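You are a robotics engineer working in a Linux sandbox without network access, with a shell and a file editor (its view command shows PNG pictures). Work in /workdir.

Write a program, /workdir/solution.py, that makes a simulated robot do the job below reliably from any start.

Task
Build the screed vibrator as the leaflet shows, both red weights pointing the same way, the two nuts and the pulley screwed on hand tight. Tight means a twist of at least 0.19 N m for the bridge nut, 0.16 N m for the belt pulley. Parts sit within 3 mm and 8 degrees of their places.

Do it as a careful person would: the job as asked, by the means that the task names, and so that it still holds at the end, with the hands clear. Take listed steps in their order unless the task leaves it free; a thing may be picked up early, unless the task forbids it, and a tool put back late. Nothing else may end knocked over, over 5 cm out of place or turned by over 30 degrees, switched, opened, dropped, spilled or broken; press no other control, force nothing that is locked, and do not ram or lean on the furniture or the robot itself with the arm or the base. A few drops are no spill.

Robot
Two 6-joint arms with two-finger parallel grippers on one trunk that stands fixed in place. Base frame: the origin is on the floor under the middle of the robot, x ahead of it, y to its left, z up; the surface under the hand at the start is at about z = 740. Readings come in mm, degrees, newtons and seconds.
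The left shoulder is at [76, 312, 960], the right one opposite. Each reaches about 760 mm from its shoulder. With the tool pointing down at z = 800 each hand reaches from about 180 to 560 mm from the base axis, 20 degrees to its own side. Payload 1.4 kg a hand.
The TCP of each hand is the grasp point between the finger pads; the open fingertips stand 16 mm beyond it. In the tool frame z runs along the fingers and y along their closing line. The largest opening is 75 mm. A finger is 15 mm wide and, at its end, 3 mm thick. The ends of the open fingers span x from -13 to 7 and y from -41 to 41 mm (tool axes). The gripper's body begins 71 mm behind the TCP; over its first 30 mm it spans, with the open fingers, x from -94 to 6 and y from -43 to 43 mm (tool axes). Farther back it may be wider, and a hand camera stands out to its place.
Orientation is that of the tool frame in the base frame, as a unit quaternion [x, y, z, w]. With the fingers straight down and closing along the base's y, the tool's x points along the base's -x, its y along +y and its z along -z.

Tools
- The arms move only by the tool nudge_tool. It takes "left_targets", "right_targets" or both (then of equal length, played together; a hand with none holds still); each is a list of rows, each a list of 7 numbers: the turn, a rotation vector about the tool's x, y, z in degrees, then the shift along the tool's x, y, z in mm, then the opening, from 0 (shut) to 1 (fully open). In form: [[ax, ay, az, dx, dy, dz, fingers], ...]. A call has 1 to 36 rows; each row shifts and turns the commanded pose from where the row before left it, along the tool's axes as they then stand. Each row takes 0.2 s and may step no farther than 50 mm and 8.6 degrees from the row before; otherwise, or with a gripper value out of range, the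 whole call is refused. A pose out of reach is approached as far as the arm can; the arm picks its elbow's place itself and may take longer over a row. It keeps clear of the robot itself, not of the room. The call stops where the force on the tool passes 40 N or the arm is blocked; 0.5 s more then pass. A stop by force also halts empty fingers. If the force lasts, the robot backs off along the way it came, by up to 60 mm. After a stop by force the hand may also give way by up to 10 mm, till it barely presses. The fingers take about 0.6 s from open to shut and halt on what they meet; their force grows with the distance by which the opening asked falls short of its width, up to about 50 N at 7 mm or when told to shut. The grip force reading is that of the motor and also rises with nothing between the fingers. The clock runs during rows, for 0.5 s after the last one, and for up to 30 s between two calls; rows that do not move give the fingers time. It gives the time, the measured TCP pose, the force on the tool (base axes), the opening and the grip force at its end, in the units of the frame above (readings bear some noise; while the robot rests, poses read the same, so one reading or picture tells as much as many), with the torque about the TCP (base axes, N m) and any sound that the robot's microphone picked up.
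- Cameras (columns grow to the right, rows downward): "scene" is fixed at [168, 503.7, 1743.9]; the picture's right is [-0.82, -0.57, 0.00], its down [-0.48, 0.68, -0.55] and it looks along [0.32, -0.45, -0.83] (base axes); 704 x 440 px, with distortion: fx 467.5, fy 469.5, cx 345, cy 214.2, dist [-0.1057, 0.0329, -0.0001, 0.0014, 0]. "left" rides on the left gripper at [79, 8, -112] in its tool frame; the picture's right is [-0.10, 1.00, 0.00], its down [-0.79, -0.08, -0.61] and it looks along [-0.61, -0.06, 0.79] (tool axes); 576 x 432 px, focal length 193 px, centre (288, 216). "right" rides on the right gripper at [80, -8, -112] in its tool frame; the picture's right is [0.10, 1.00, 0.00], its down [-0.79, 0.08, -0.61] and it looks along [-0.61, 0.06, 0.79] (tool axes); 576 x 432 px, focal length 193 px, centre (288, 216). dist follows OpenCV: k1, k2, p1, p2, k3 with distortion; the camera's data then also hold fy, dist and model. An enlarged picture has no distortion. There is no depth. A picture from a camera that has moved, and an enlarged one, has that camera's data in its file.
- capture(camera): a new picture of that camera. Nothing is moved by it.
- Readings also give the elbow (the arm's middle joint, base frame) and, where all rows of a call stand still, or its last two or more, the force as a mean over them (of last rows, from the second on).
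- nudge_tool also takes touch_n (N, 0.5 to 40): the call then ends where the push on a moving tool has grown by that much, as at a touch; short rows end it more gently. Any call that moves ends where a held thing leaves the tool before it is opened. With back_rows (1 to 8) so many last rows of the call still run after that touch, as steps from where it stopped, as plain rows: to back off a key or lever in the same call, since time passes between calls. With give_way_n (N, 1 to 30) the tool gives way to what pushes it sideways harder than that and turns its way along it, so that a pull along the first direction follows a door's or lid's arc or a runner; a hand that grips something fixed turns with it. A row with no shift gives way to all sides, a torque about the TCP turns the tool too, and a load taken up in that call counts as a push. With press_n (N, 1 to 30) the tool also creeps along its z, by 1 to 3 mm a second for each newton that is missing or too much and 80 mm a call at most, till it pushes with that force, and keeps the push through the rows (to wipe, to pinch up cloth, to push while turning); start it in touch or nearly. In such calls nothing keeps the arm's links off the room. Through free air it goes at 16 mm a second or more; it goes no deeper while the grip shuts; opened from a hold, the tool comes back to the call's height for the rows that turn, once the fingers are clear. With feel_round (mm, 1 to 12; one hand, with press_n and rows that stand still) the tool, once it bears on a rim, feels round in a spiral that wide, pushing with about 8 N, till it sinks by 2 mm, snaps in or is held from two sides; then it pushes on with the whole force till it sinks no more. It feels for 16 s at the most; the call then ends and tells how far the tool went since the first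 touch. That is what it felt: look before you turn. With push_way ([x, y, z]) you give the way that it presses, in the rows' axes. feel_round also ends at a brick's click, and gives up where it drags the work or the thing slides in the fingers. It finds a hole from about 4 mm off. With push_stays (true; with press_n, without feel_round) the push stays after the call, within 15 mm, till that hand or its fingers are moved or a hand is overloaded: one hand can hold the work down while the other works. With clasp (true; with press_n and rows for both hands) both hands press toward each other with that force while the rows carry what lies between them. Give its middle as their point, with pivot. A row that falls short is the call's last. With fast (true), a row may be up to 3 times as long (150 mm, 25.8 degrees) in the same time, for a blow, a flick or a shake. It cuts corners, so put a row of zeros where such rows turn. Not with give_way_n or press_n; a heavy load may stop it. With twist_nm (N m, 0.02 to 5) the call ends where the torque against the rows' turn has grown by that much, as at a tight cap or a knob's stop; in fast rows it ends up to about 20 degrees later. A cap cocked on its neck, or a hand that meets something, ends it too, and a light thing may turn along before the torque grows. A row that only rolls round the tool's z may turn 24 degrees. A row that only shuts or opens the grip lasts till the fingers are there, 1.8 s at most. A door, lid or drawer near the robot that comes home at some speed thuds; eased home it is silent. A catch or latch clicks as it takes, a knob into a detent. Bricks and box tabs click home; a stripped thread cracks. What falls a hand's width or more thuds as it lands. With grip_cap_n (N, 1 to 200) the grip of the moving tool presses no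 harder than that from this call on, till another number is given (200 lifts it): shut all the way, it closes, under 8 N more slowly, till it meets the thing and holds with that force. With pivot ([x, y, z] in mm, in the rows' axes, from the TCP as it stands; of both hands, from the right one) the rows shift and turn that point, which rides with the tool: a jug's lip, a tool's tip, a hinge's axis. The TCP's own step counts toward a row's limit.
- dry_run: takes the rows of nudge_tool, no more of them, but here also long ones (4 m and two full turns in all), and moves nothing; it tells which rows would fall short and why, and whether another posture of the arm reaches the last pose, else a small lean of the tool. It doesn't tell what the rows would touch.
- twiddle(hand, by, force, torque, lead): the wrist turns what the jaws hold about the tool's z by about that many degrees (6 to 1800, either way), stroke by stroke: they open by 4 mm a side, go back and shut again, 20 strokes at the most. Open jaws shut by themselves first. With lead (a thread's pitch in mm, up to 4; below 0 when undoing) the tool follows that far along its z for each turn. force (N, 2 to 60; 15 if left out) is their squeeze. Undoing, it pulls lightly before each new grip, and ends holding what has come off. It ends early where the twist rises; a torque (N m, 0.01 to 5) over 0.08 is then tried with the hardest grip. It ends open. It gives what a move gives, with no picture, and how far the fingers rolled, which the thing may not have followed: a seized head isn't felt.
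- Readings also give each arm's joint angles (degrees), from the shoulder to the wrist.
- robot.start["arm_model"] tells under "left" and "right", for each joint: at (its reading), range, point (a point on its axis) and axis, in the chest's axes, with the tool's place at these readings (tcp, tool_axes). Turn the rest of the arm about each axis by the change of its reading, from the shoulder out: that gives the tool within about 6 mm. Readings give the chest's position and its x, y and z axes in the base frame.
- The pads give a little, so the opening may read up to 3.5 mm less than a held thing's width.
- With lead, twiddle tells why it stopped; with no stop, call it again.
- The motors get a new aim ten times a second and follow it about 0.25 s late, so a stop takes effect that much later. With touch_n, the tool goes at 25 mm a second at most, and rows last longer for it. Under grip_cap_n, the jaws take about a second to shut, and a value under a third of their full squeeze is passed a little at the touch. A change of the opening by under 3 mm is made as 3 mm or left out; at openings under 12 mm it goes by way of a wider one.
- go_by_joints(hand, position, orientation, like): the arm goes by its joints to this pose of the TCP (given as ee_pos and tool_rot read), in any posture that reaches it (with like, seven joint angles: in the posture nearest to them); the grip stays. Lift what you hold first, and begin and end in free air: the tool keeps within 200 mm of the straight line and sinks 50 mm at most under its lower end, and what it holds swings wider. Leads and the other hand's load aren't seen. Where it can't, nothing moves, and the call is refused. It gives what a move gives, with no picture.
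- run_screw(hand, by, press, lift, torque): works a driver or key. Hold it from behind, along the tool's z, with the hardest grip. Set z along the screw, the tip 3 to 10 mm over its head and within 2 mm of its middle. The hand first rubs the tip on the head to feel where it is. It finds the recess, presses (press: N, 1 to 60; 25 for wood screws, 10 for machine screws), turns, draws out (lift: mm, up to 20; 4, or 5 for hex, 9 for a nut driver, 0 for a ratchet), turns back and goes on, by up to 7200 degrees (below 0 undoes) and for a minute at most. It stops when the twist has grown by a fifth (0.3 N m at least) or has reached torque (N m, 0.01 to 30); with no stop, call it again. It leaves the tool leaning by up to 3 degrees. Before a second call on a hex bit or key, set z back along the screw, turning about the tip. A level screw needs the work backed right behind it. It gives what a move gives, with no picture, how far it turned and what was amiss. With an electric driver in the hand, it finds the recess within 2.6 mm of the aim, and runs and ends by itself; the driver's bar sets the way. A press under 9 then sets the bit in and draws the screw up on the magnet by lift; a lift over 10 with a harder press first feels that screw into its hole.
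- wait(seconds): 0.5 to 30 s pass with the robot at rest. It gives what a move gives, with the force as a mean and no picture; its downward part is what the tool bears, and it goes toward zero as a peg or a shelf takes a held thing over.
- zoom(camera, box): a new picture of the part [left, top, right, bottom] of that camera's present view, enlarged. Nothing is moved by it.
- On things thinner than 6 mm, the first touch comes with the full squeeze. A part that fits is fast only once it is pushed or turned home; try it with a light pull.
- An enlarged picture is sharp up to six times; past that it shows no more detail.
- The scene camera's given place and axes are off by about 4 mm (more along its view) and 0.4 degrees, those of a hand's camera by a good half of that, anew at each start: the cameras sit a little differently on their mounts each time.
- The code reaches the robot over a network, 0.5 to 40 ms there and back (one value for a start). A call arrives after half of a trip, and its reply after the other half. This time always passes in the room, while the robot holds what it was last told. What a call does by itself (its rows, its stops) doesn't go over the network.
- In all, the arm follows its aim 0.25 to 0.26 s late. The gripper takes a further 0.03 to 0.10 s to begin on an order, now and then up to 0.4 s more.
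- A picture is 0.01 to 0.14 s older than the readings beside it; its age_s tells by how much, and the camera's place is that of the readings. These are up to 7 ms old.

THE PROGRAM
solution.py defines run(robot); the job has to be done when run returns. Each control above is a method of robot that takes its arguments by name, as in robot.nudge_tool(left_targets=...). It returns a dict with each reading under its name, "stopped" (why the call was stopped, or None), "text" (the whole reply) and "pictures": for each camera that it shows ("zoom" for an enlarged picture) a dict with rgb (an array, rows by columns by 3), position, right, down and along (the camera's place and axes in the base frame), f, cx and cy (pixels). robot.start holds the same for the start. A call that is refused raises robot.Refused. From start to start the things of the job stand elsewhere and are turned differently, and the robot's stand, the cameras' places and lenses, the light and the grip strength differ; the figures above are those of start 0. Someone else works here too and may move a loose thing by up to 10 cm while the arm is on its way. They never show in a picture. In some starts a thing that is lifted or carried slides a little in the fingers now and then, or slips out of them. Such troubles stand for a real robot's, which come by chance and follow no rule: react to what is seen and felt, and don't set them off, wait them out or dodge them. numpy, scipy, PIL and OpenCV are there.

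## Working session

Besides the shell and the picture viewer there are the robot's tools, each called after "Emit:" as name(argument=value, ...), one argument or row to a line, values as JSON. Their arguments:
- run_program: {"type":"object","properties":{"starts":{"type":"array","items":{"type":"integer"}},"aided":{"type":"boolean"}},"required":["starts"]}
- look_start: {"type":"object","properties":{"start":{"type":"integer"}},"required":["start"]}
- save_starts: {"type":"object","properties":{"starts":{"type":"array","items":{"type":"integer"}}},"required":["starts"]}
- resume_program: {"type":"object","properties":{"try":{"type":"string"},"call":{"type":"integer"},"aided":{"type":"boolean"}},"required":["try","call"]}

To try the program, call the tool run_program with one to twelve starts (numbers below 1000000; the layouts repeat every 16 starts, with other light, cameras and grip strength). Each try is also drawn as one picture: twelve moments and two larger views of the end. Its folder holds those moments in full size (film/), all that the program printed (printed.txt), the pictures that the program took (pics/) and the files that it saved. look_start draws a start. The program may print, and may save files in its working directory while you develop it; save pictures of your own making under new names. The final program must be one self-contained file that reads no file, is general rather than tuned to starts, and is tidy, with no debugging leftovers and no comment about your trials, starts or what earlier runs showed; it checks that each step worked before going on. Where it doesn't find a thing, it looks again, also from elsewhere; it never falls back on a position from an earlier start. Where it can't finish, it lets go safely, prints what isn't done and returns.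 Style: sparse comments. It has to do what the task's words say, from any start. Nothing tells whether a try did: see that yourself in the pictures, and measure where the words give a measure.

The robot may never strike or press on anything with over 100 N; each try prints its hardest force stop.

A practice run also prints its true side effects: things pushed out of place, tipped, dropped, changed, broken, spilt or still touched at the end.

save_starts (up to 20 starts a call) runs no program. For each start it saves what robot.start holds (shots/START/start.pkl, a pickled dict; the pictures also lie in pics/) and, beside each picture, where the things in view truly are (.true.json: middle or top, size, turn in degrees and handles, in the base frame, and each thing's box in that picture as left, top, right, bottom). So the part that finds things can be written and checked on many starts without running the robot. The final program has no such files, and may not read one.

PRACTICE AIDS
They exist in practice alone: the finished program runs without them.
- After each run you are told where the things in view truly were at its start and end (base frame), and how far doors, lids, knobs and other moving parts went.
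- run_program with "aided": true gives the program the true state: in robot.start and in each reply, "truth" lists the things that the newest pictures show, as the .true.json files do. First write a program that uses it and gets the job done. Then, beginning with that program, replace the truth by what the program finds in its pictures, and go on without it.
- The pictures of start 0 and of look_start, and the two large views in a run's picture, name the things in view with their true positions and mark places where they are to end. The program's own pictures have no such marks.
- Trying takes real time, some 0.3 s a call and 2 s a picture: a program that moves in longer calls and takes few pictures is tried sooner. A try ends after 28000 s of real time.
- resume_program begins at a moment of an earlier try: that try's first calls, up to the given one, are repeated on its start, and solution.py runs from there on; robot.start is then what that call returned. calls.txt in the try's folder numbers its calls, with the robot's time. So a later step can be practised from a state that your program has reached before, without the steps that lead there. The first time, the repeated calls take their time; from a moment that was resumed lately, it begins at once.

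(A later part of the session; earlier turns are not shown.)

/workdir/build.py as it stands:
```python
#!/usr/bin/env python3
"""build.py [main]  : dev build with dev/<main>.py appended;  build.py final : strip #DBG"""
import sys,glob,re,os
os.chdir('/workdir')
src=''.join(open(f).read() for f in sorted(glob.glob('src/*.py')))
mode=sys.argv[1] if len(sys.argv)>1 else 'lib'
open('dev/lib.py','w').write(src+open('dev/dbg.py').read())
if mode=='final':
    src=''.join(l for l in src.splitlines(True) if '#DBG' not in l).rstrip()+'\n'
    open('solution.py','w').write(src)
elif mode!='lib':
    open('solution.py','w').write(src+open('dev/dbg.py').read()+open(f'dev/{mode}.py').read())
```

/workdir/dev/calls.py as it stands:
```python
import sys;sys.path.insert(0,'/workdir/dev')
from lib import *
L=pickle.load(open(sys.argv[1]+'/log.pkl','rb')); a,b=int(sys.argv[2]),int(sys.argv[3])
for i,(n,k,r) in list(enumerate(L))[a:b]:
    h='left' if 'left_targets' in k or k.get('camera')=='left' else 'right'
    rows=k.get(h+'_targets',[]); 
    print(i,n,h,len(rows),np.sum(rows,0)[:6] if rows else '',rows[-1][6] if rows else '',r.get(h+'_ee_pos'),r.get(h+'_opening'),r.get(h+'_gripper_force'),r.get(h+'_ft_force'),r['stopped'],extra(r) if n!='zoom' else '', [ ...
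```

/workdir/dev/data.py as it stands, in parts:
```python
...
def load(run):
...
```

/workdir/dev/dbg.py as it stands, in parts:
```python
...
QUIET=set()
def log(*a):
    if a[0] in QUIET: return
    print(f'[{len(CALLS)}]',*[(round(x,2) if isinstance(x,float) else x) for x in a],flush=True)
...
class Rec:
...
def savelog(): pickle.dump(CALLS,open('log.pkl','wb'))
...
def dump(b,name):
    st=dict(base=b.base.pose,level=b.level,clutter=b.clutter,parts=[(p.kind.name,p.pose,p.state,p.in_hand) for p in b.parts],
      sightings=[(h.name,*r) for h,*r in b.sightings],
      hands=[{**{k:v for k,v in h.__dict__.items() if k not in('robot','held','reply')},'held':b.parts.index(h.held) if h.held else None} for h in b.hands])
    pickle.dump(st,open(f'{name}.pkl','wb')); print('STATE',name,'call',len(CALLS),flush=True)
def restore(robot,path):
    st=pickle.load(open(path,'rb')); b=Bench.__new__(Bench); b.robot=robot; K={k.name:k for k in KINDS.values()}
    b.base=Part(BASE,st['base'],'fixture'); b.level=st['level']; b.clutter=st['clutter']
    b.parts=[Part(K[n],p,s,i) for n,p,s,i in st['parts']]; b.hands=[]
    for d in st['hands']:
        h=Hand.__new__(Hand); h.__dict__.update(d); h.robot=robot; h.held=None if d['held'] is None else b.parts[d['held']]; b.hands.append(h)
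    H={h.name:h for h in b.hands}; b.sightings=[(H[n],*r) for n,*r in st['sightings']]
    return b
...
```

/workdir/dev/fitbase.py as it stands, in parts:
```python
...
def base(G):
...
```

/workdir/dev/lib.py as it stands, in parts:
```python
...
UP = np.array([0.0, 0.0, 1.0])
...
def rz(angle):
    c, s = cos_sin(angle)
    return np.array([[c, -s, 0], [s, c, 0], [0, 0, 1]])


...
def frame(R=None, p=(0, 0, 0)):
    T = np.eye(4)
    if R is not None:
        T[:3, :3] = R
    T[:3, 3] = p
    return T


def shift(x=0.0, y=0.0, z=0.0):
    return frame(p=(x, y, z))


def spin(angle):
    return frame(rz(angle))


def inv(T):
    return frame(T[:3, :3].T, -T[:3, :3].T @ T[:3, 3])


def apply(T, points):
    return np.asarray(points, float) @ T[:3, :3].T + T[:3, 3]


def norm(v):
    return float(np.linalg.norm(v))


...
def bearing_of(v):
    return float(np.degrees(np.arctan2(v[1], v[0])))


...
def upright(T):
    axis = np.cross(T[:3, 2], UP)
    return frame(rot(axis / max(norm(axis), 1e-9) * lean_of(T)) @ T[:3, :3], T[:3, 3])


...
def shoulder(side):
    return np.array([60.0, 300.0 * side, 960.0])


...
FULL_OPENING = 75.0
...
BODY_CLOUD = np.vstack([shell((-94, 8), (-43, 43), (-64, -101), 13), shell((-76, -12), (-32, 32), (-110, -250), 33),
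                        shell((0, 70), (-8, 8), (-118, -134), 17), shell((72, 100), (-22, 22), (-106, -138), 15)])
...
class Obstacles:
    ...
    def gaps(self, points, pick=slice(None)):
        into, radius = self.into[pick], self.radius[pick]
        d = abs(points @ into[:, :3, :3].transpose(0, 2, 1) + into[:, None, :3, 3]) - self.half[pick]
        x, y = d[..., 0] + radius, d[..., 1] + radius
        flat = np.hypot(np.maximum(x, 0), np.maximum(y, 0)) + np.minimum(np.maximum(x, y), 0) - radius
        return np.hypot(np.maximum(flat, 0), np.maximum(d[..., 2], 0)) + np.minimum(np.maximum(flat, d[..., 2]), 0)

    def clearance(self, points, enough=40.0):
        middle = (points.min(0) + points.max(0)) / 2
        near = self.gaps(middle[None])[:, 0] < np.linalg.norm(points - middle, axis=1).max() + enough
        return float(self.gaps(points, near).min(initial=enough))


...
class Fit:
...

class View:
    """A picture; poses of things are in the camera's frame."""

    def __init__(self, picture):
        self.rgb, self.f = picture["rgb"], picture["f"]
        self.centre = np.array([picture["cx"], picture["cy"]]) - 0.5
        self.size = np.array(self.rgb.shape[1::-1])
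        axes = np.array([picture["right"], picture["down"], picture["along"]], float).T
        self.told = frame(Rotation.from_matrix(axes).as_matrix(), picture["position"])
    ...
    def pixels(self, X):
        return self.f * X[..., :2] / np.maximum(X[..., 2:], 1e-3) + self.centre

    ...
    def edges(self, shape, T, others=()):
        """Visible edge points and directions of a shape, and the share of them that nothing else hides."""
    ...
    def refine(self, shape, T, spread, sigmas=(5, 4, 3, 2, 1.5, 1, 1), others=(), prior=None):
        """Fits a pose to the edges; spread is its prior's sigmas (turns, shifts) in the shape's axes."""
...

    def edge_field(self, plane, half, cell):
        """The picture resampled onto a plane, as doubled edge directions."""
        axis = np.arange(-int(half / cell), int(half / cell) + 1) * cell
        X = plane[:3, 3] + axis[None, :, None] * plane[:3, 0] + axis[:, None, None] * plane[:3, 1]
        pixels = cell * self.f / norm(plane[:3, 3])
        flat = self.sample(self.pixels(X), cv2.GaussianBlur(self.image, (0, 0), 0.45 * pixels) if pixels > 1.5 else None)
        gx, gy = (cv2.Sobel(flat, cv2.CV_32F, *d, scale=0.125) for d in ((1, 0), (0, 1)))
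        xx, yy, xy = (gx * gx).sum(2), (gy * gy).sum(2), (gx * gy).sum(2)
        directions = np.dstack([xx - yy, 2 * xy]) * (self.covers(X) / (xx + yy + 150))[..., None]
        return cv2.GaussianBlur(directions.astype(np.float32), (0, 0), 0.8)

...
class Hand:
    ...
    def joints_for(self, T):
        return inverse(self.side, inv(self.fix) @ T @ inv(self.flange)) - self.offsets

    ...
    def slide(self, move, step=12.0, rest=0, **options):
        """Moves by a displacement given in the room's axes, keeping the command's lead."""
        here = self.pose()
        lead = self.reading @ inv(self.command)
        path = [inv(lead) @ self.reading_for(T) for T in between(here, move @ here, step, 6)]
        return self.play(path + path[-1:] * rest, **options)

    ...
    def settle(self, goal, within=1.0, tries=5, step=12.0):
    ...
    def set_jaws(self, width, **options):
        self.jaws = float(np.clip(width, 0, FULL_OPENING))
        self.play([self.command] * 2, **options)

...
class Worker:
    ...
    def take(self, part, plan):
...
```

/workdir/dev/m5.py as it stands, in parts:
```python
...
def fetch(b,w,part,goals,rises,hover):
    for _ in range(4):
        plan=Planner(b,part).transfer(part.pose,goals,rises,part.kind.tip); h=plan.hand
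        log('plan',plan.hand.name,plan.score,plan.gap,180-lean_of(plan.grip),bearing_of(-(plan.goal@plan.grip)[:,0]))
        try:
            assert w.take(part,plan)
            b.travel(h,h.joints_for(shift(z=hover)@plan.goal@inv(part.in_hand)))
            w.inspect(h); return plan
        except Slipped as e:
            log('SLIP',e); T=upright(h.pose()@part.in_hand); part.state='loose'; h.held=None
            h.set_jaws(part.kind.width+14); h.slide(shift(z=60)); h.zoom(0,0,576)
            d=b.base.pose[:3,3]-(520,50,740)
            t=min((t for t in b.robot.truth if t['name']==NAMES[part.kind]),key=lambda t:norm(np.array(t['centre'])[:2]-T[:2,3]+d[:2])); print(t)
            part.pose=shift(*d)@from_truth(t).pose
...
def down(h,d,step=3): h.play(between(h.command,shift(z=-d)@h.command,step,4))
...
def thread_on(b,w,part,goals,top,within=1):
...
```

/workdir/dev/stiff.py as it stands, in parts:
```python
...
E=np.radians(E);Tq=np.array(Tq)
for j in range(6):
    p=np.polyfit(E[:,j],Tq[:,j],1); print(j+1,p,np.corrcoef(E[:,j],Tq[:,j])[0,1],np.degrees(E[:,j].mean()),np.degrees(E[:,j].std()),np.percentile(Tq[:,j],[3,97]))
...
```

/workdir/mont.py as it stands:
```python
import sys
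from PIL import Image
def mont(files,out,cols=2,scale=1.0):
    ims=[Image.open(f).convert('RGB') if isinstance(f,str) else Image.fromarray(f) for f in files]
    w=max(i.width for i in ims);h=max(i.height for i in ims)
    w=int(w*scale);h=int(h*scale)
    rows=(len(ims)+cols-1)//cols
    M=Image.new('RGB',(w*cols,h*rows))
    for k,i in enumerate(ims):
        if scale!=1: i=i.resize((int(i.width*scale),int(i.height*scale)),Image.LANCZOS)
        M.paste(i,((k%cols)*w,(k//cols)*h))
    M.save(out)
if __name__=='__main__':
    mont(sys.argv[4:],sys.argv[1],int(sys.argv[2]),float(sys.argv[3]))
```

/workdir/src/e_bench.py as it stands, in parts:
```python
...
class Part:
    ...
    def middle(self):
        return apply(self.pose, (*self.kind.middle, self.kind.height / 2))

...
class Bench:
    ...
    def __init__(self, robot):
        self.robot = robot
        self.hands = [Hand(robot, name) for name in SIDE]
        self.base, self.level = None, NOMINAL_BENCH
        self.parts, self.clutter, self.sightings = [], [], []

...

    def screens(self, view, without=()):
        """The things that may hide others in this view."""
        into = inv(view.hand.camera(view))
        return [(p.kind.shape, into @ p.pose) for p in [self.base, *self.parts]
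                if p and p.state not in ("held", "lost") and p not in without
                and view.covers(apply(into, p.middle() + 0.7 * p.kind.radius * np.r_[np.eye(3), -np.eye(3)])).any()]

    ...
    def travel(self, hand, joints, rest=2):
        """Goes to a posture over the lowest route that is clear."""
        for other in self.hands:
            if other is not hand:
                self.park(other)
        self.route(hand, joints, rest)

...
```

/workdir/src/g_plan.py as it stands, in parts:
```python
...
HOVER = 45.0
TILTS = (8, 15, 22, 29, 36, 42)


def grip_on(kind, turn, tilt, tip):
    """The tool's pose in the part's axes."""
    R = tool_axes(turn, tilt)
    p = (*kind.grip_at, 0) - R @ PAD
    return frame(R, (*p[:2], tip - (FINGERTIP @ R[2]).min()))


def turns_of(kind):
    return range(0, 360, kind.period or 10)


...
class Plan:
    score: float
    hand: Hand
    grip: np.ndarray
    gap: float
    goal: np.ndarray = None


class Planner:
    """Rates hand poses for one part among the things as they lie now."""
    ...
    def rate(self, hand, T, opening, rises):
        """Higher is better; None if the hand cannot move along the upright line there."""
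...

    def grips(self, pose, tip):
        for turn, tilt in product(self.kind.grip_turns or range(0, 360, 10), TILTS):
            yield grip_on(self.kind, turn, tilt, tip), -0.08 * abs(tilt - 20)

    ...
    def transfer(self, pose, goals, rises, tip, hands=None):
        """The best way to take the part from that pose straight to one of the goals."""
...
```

```bash
cd /workdir; python3 - <<'E'
p='/workdir/src/g_plan.py'; s=open(p).read()
a=s.index("    def grips(self")
s=s[:a]+'''    def grips(self):
        own = Obstacles(self.kind.boxes, 0)
        for turn, tilt in product(self.kind.grip_turns or range(0, 360, 10), TILTS):
            grip = grip_on(self.kind, turn, tilt, self.kind.tip)
            if own.clearance(apply(grip, BODY_CLOUD)) > 4:
                yield grip, -0.08 * abs(tilt - 20)

    def picking(self, hand, grip, pose):
        """Score and gap beside each finger for taking the part from that pose, or None."""
        for gap, cost in ((7.0, 0), (4.0, 3)):
            score = self.rate(hand, pose @ grip, min(self.kind.width + 2 * gap, FULL_OPENING), (0, 14, HOVER))
            if score is not None:
                return score - cost, gap
        return None

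    def placing(self, hand, grip, goals, rises):
        """Score and goal for the best of the goals, or None."""
        rated = [(self.rate(hand, goal @ grip, self.kind.width + 8, rises), goal) for goal in goals]
        return max((r for r in rated if r[0] is not None), key=lambda r: r[0], default=None)

    def starts(self, pose):
        return [Plan(found[0] + merit, hand, grip, gap=found[1]) for hand in self.bench.hands
                for grip, merit in self.grips() if (found := self.picking(hand, grip, pose))]

    def finishes(self, goals, rises):
        return [Plan(found[0] + merit, hand, grip, goal=found[1]) for hand in self.bench.hands
                for grip, merit in self.grips() if (found := self.placing(hand, grip, goals, rises))]

    def from_pose(self, pose, finishes):
        """The best of these finishes that can begin at the pose."""
        best = None
        for plan in sorted(finishes, key=lambda p: -p.score):
            if best and plan.score + BEST_RATE < best.score:
                break
            found = self.picking(plan.hand, plan.grip, pose)
            if found and (not best or plan.score + found[0] > best.score):
                best = Plan(plan.score + found[0], plan.hand, plan.grip, found[1], plan.goal)
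        return best

    def to_pose(self, pose, starts):
        """The best of these starts that can end at the pose on the bench, or at one that looks the same."""
        best, goals = None, [pose @ spin(turn) for turn in turns_of(self.kind)]
        for plan in sorted(starts, key=lambda p: -p.score):
            if best and plan.score + BEST_RATE < best.score + 1:
                break
            found = self.placing(plan.hand, plan.grip, goals, (0, HOVER))
            if found and (not best or plan.score + found[0] > best.score):
                best = Plan(plan.score + found[0], plan.hand, plan.grip, plan.gap, found[1])
        return best

    def spots(self, sides):
        """Free places on the bench, those first that suit the arms on these sides."""
        grid = np.array(list(product(range(240, 640, 25), range(-600, 601, 25), [self.bench.level + 10])))
        room = self.others.gaps(grid).min(0) - self.kind.radius
        reach = np.array([np.linalg.norm((grid - shoulder(side))[:, :2], axis=1) for side in sides])
        cost = (abs(reach - 370).max(0) + 0.1 * np.linalg.norm(grid - self.part.middle(), axis=1) - 2 * np.minimum(room, 45))
        usable = (room > 14) & self.bench.supports(grid, self.kind.radius)
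        return [p - 10 * UP for _, p in sorted(zip(cost[usable], grid[usable]), key=lambda pair: pair[0])]

    def detour(self, starts, finishes):
        """The first leg of a way over the bench, which changes the hand or the part's heading."""
        best, worth = None, -np.inf
        sides = {max(plans, key=lambda p: p.score).hand.side for plans in (starts, finishes)}
        for n, spot in enumerate(self.spots(sides)[:60:2]):
            for yaw in range(0, self.kind.period or 1, 15):
                pose = frame(rz(yaw), spot) @ inv(shift(*self.kind.middle))
                second = self.from_pose(pose, finishes)
                first = second and self.to_pose(pose, starts)
                if first and first.score + second.score > worth:
                    best, worth = first, first.score + second.score
            if best and n >= 3:
                break
        return best
'''
s=s.replace("    gap: float\n","    gap: float = 0.0\n").replace("TILTS = (8, 15, 22, 29, 36, 42)","TILTS = (8, 15, 22, 29, 36, 42)\nBEST_RATE = 15.6")
open(p,'w').write(s)
p='/workdir/src/e_bench.py'; s=open(p).read()
s=s.replace('''    def screens(self''','''    def supports(self, points, radius):
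        """The bench is known to lie under the stretch that the things stood on."""
        planes = ConvexHull(self.ground).equations
        return (points[:, :2] @ planes[:, :2].T + planes[:, 2]).max(1) < 15 - radius

    def screens(self''')
s=s.replace("self.parts, self.clutter, self.sightings = [], [], []","self.parts, self.clutter, self.sightings, self.ground = [], [], [], []")
open(p,'w').write(s)
s=open('dev/dbg.py').read()
s=s.replace("    H={h.name:h for h in b.hands};","    b.ground=st.get('ground') or [p.pose[:2,3] for p in b.parts]+[(337,166),(395,4)]\n    H={h.name:h for h in b.hands};").replace("st=dict(base","st=dict(ground=b.ground,base")
open('dev/dbg.py','w').write(s)
s=open('dev/x.py').read()
s=s.replace("        plan=Planner(b,part).transfer(part.pose,goals,rises,part.kind.tip); h=plan.hand\n",
"""        t0=time.time(); P=Planner(b,part); fin=P.finishes(goals,rises); plan=P.from_pose(part.pose,fin); direct=plan is not None
        if not direct: plan=P.detour(P.starts(part.pose),fin); log('detour',plan.goal[:3,3],bearing_of(plan.goal[:,0]),time.time()-t0)
        h=plan.hand
""").replace("""            assert w.take(part,plan)
""","""            assert w.take(part,plan)
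            if not direct:
                b.travel(h,h.joints_for(shift(z=30)@plan.goal@inv(part.in_hand))); h.settle(shift(z=8)@plan.goal@inv(part.in_hand),1.5,3); down(h,12)
                part.pose=upright(h.pose()@part.in_hand); part.pose[2,3]=b.level; h.held=None; part.state='loose'; h.set_jaws(part.kind.width+14); h.slide(shift(z=55)); continue
""").replace("range(4):","range(6):")
open('dev/x.py','w').write(s)
E
cat dev/x.py > dev/m5.py; cat >> dev/m5.py <<'E'
def run(robot):
    robot=Rec(robot); QUIET.update(['cal','base','yellow','fingers','orient','sight','aim','grip error'])
    try:
        b=restore(robot,'/workdir/runs/029_start0/s6.pkl'); w=Worker(b); B=b.base.pose
        thread_on(b,w,b.parts[4],[B@shift(z=68)@spin(-90)],121); dump(b,'s7')
        thread_on(b,w,b.parts[5],[B@shift(z=88)@spin(a) for a in range(0,360,10)],121); dump(b,'s8')
    finally: savelog()
E
python3 build.py m5; tail -1 runs/029_start0/calls.txt
```

```text
263 268.1 s zoom
```

Emit:
resume_program(
  try="029_start0",
  call=263,
  aided=true,
)

```text
start 0: the program crashed; ended at 388 s after 99 calls; force stops 0; side effects: wj bearing2 is still touched; picture: runs/030_start0/film.png
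truly, at the start (base frame, mm): sealed bearing middle [527.0, 433.0, 746.0], turned -153.0 degrees; vibrator shaft middle [502.0, 280.0, 791.0], turned -90.0 degrees; eccentric weight middle [395.0, 4.0, 749.0], turned -145.0 degrees; brass spacer middle [337.0, 166.0, 746.0], turned -17.0 degrees; eccentric weight middle [433.0, -167.0, 749.0], turned 69.0 degrees; sealed bearing middle [712.0, 381.0, 746.0], turned 69.0 degrees; bearing bridge middle [572.0, -321.0, 747.0], turned 118.0 degrees; bridge nut middle [421.0, 115.0, 746.0], turned 77.0 degrees; bridge nut middle [514.0, 329.0, 746.0], turned 152.0 degrees; belt pulley middle [401.0, -424.0, 750.0], turned -50.0 degrees
truly, at the end (base frame, mm): sealed bearing middle [520.0, 50.0, 766.0], turned 168.0 degrees; vibrator shaft middle [514.0, 51.0, 812.0], turned -90.0 degrees; eccentric weight middle [500.0, 50.0, 786.0], turned -90.0 degrees; eccentric weight middle [496.0, 51.0, 816.0], turned -90.0 degrees; sealed bearing middle [535.0, 42.0, 838.0], turned 51.0 degrees; bearing bridge middle [572.0, -321.0, 747.0], turned 118.0 degrees; bridge nut middle [421.0, 115.0, 746.0], turned 77.0 degrees; bridge nut middle [514.0, 329.0, 746.0], turned 152.0 degrees; belt pulley middle [401.0, -424.0, 750.0], turned -50.0 degrees; shaft block middle [600.0, 250.0, 755.0], turned -90.0 degrees; leaflet middle [847.0, 6.0, 873.0], turned -92.0 degrees
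[0] detour [402.02 -12.02 740.52] -135.0 0.45
[0] plan right 27.68 7.0 15.0 135.0
[17] held weight 0.92 0.86 [-0.12  1.59  0.75] [ 0.32  0.7  -0.05] 47.9
[22] plan left 30.15 7.0 22.0 -1.23
[37] held weight 0.95 0.87 [ 0.11 -0.93  0.09] [ 0.09 -0.28 -0.06] 47.9
[39] held weight 0.98 0.89 [-0.07  0.82 -5.13] [1.78 0.16 0.05] 47.5
hover [ 0.5  0.4 57.6] [-0.1  0.2 -0.1] [503.0, 49.0, 786.0, 3, -90.0]
down [ 0.4 -0.2  1. ] [ 0.5 -0.1 -0.1] [503.0, 49.0, 786.0, 3, -90.0]
[54] held weight 0.81 0.89 [ 0.   -0.01  0.02] [ 0.04  0.02 -0.01] 47.5
left at [-0.79 -1.78 67.89] -90.18886678517656 [502.0, 50.0, 786.0, 4, -90.0]
STATE s7 call 59
[59] plan left 24.87 7.0 42.0 -11.23
[79] held bearing 0.85 0.96 [-0.18  0.54 -0.49] [ 0.04 -0.28  0.  ] 38.8
[81] held bearing 0.84 0.96 [ 0.12 -0.22 -0.1 ] [ 0.02  0.02 -0.  ] 38.8
hover [ 0.1  0.1 38.8] [0.2 0.1 0. ] [521.0, 50.0, 873.0, 0, 49.0]
down [  5.3 -21.2  27.3] [-5.7 -1.4  0.7] [539.0, 40.0, 862.0, 20, 49.0]
3 [  5.5 -21.5  27.2] [-5.7 -1.4  0.6] [539.0, 40.0, 861.0, 20, 49.0]
3 [  5.4 -21.5  27.3] [-5.7 -1.4  0.7] [539.0, 40.0, 861.0, 20, 49.0]
6 [  4.  -13.8  11.8] [-3.6 -0.9  0.4] [532.0, 44.0, 847.0, 37, 52.0]
down [  4.3 -17.5   3.4] [-4.4 -0.9  0.6] [535.0, 42.0, 838.0, 37, 51.0]
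[99] held bearing 0.25 0.97 [ 4.13 -6.69  2.96] [-0.66  1.37 -0.  ] 38.8
Traceback (most recent call last):
  File "solution.py", line 1314, in run
    thread_on(b,w,b.parts[5],[B@shift(z=88)@spin(a) for a in range(0,360,10)],121); dump(b,'s8')
    ~~~~~~~~~^^^^^^^^^^^^^^^^^^^^^^^^^^^^^^^^^^^^^^^^^^^^^^^^^^^^^^^^^^^^^^^^^^^^^
  File "solution.py", line 1307, in thread_on
    w.inspect(h)
    ~~~~~~~~~^^^
  File "solution.py", line 1136, in inspect
    raise Slipped(f"the {kind.name} sits askew in the fingers")
<run_path>.Slipped: the bearing sits askew in the fingers
```

```bash
cd /workdir; python3 dev/calls.py runs/030_start0 36 100 'vibrator' | grep zoom | awk '{print $1,$(NF-2),$(NF-1),$NF}' | tr '\n' ';'; python3 - <<'E'
import pickle
L=pickle.load(open('/workdir/runs/030_start0/log.pkl','rb'))
for i in (38,45,58,81,88):
    print(i,[(t['name'][:9],t['centre'],t.get('tilt'),t['yaw']) for t in L[i][2].get('truth') or [] if abs(t['centre'][0]-515)<30 and abs(t['centre'][1]-50)<30])
E
ls runs/030_start0/k | tail -22 | tr '\n' ' '
```

```text
36 [[520.0, 49.0, 810.0]];38 [[520.0, 49.0, 810.0]];39 [[520.0, 49.0, 810.0]];41 [[520.0, 49.0, 810.0]];43 [[520.0, 49.0, 810.0]];45 [[520.0, 49.0, 810.0]];47 [[520.0, 49.0, 810.0]];49 [[520.0, 49.0, 810.0]];50 [[520.0, 49.0, 810.0]];52 [[520.0, 49.0, 810.0]];53 [[520.0, 49.0, 810.0]];57 [[517.0, 50.0, 811.0]];58 [[517.0, 50.0, 811.0]];60 [[517.0, 50.0, 811.0]];67 [[517.0, 50.0, 811.0]];78 [[517.0, 50.0, 811.0]];80 [[517.0, 50.0, 811.0]];81 [[517.0, 50.0, 811.0]];83 [[517.0, 50.0, 811.0]];85 [[517.0, 50.0, 811.0]];86 [[517.0, 50.0, 811.0]];88 [[520.0, 49.0, 810.0]];90 [[520.0, 49.0, 810.0]];92 [[520.0, 49.0, 810.0]];94 [[514.0, 51.0, 812.0]];97 [[514.0, 51.0, 812.0]];98 [[514.0, 51.0, 812.0]];38 [('vibrator ', [520.0, 49.0, 810.0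], 0, -90.0), ('eccentric', [503.0, 49.0, 786.0], 3, -90.0), ('brass spa', [520.0, 49.0, 802.0], 3, 2.0), ('eccentric', [495.0, 52.0, 881.0], 1, -91.0)]
45 [('vibrator ', [520.0, 49.0, 810.0], 0, -90.0), ('eccentric', [503.0, 49.0, 786.0], 3, -90.0), ('brass spa', [520.0, 49.0, 802.0], 3, 2.0), ('eccentric', [503.0, 49.0, 877.0], 0, -90.0)]
58 [('vibrator ', [517.0, 50.0, 811.0], 4, -90.0), ('eccentric', [502.0, 50.0, 786.0], 4, -90.0), ('brass spa', [518.0, 49.0, 803.0], 4, 2.0), ('eccentric', [500.0, 49.0, 817.0], 7, -90.0)]
81 [('vibrator ', [517.0, 50.0, 811.0], 4, -90.0), ('eccentric', [502.0, 50.0, 786.0], 4, -90.0), ('brass spa', [518.0, 49.0, 803.0], 4, 2.0), ('eccentric', [500.0, 49.0, 817.0], 7, -90.0), ('sealed be', [518.0, 52.0, 887.0], 2, 48.0)]
88 [('vibrator ', [520.0, 49.0, 810.0], 0, -90.0), ('eccentric', [503.0, 49.0, 786.0], 1, -90.0), ('brass spa', [520.0, 49.0, 802.0], 1, 2.0), ('eccentric', [503.0, 49.0, 817.0], 3, -90.0), ('sealed be', [539.0, 40.0, 862.0], 20, 49.0)]
0046_orient.jpg 0048_orient.jpg 0050_orient.jpg 0051_orient.jpg 0053_orient.jpg 0054_held.jpg 0058_orient.jpg 0059_sight.jpg 0061_sight.jpg 0068_sight.jpg 0079_held.jpg 0081_held.jpg 0082_orient.jpg 0084_orient.jpg 0086_orient.jpg 0087_orient.jpg 0089_orient.jpg 0091_orient.jpg 0093_orient.jpg 0095_orient.jpg 0098_orient.jpg 0099_held.jpg 
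```

```bash
cd /workdir; python3 mont.py v/a.png 2 0.8 runs/030_start0/k/{0058_orient,0059_sight,0087_orient,0089_orient}.jpg
```

```text
(no output)
```

View /workdir/v/a.png

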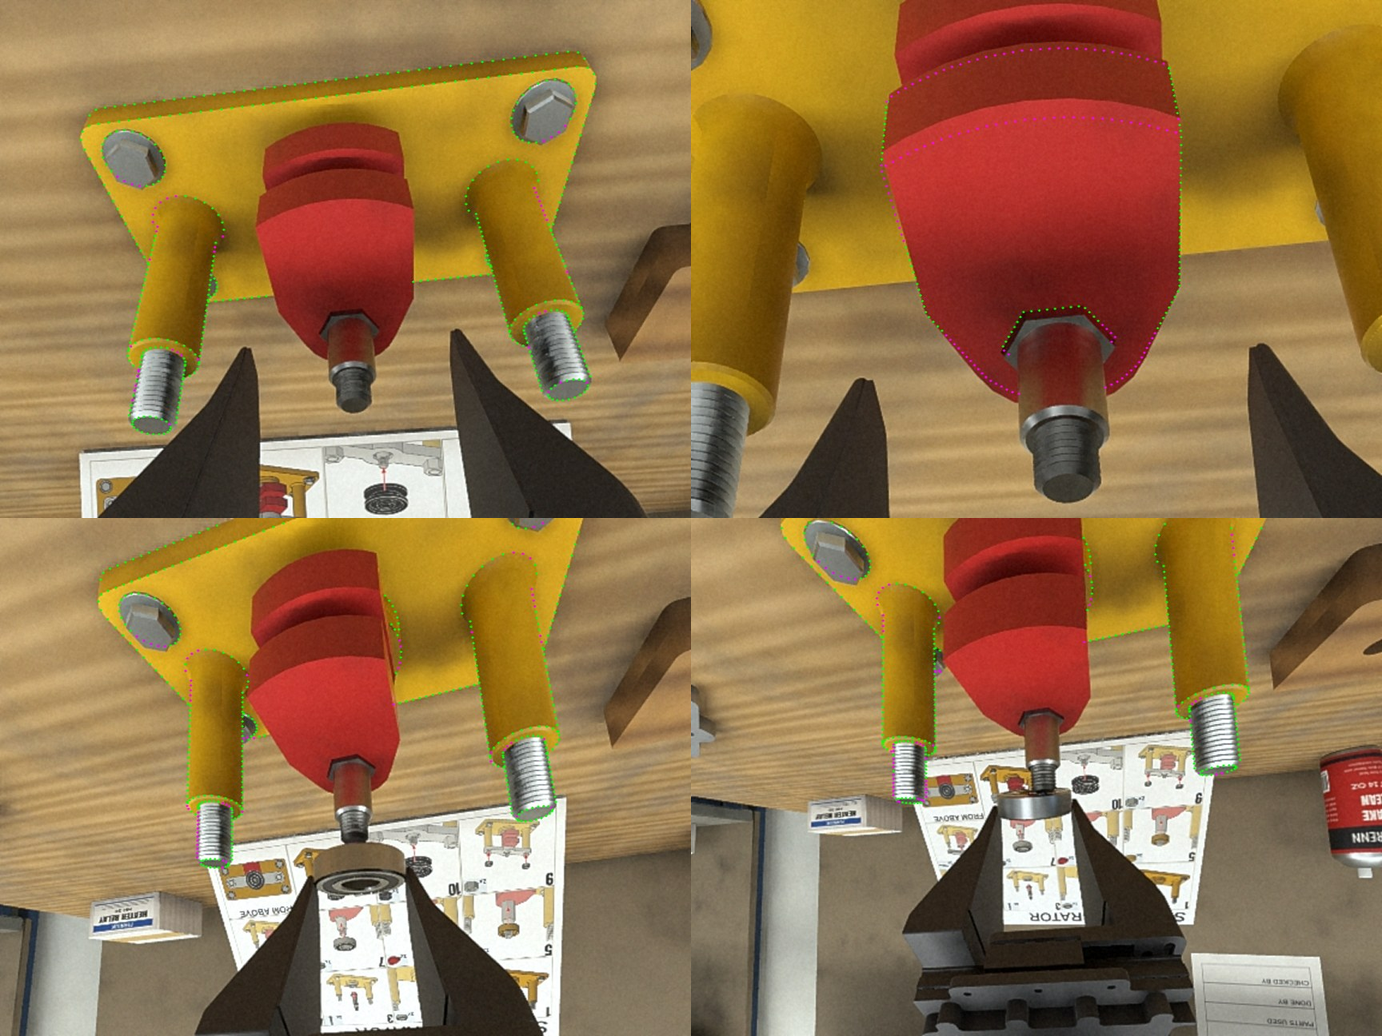

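```bash
cd /workdir; python3 - <<'E'
p='/workdir/src/c_vision.py'; s=open(p).read()
a=s.index("    def edge_field(self")
s=s[:a]+'''    def directions(self, coarse):
        """Edge directions at a coarser scale, as complex numbers with the doubled angle."""
        small = cv2.resize(self.image, None, fx=1 / coarse, fy=1 / coarse, interpolation=cv2.INTER_AREA)
        gx, gy = (cv2.Sobel(small, cv2.CV_32F, *d, scale=0.125) for d in ((1, 0), (0, 1)))
        xx, yy, xy = (gx * gx).sum(2), (gy * gy).sum(2), (gx * gy).sum(2)
        doubled = cv2.GaussianBlur(np.dstack([yy - xx, -2 * xy]) / (xx + yy + 150)[..., None], (0, 0), 0.8)
        return np.pad(doubled[..., 0] + 1j * doubled[..., 1], 1)

    def scan(self, shape, poses, moves, coarse, others=(), count=3):
        """Tries each of the poses at each of the shifts; gives the best ones."""
        directions, moves, found = self.directions(coarse), np.asarray(moves, np.float32), []
        for T in poses:
            points, ways, _ = self.edges(shape, T, others)
            if len(points) < 12:
                continue
            pick = np.linspace(0, len(points) - 1, min(len(points), 100)).astype(int)
            X = apply(T, points[pick]).astype(np.float32)
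            along = (self.pixels(X + 0.2 * ways[pick] @ T[:3, :3].T) - self.pixels(X)) @ (1, 1j)
            scale = np.float32(self.f / coarse) / np.maximum(X[:, 2] + moves[:, 2:], 1)
            u, v = (np.clip((X[:, k] + moves[:, k:k + 1]) * scale + np.float32((self.centre[k] + 0.5) / coarse + 1),
                            0, directions.shape[1 - k] - 1).astype(np.int32) for k in (0, 1))
            score = (directions[v, u] @ np.exp(-2j * np.angle(along)).astype(np.complex64)).real / len(X)
            for _ in range(min(len(moves), count if len(poses) < 4 else 1)):
                best = score.argmax()
                found.append((float(score[best]), shift(*moves[best]) @ T))
                score[np.linalg.norm(moves - moves[best], axis=1) < 4 * coarse * X[:, 2].mean() / self.f] = -1
        return [T for _, T in sorted(found, key=lambda hit: -hit[0])[:count]]

    def find(self, shape, poses, moves, cell, spread, others=(), count=3):
        """The best fit among the poses and shifts, which lie about a cell apart."""
        coarse = max(1.0, cell * self.f / norm(apply(poses[0], shape[0].points.mean(0) if len(shape[0].points) else (0, 0, 50))))
        sigmas = (*np.geomspace(np.clip(1.5 * coarse, 3, 9), 1, 7), 1)
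        fits = [self.refine(shape, T, spread, sigmas, others) for T in self.scan(shape, poses, moves, coarse, others, count)]
        return max(fits, key=lambda fit: fit.quality, default=Fit(poses[0], 0.0))

    def locate(self, kind, guess, radius, spread, turns=(0,), lifts=(0,), cell=0.7, others=(), count=3):
        """Finds a thing that stands about like guess, within radius and at one of the turns and lifts."""
        middle = shift(*kind.middle)
        poses = [guess @ middle @ spin(turn) @ inv(middle) for turn in turns]
        return self.find(kind.shape, poses, disc(radius, cell, lifts) @ guess[:3, :3].T, cell, spread, others, count)
'''
s=s.replace('''class View:''','''def disc(radius, cell, levels=(0,)):
    axis = np.arange(-int(radius / cell), int(radius / cell) + 1) * cell
    grid = np.stack(np.meshgrid(axis, axis, levels), -1).reshape(-1, 3)
    return grid[np.hypot(grid[:, 0], grid[:, 1]) <= radius + cell / 2]


class View:''')
s=s.replace("norm(apply(poses[0], shape[0].points.mean(0) if len(shape[0].points) else (0, 0, 50)))","apply(poses[0], np.vstack([s.points for s in shape]))[:, 2].mean()")
open(p,'w').write(s)
E
python3 build.py lib; cat > dev/off.py <<'E'
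import sys;sys.path.insert(0,'/workdir/dev')
from lib import *
from PIL import Image
def pic(run,call):
    f=glob.glob(f'/workdir/runs/{run}/pics/{call:03d}_*.png')[0]; d=json.load(open(f[:-4]+'.json')); d['rgb']=np.array(Image.open(f).convert('RGB')); return d
E
ls runs/026_start1/pics | grep -E '^04[0-9]' | head; cat runs/026_start1/pics/043_zoom.json
```

```text
041_zoom.json
041_zoom.png
043_zoom.json
043_zoom.png
046_zoom.json
046_zoom.png
048_zoom.json
048_zoom.png
{"position": [348.1, 82.3, 960.9], "right": [0.687, 0.7197, 0.1007], "down": [0.1459, -0.2723, 0.9511], "along": [0.7119, -0.6387, -0.292], "f": 546.1, "cx": 271.1, "cy": 389.6, "age_s": 0.121}
```

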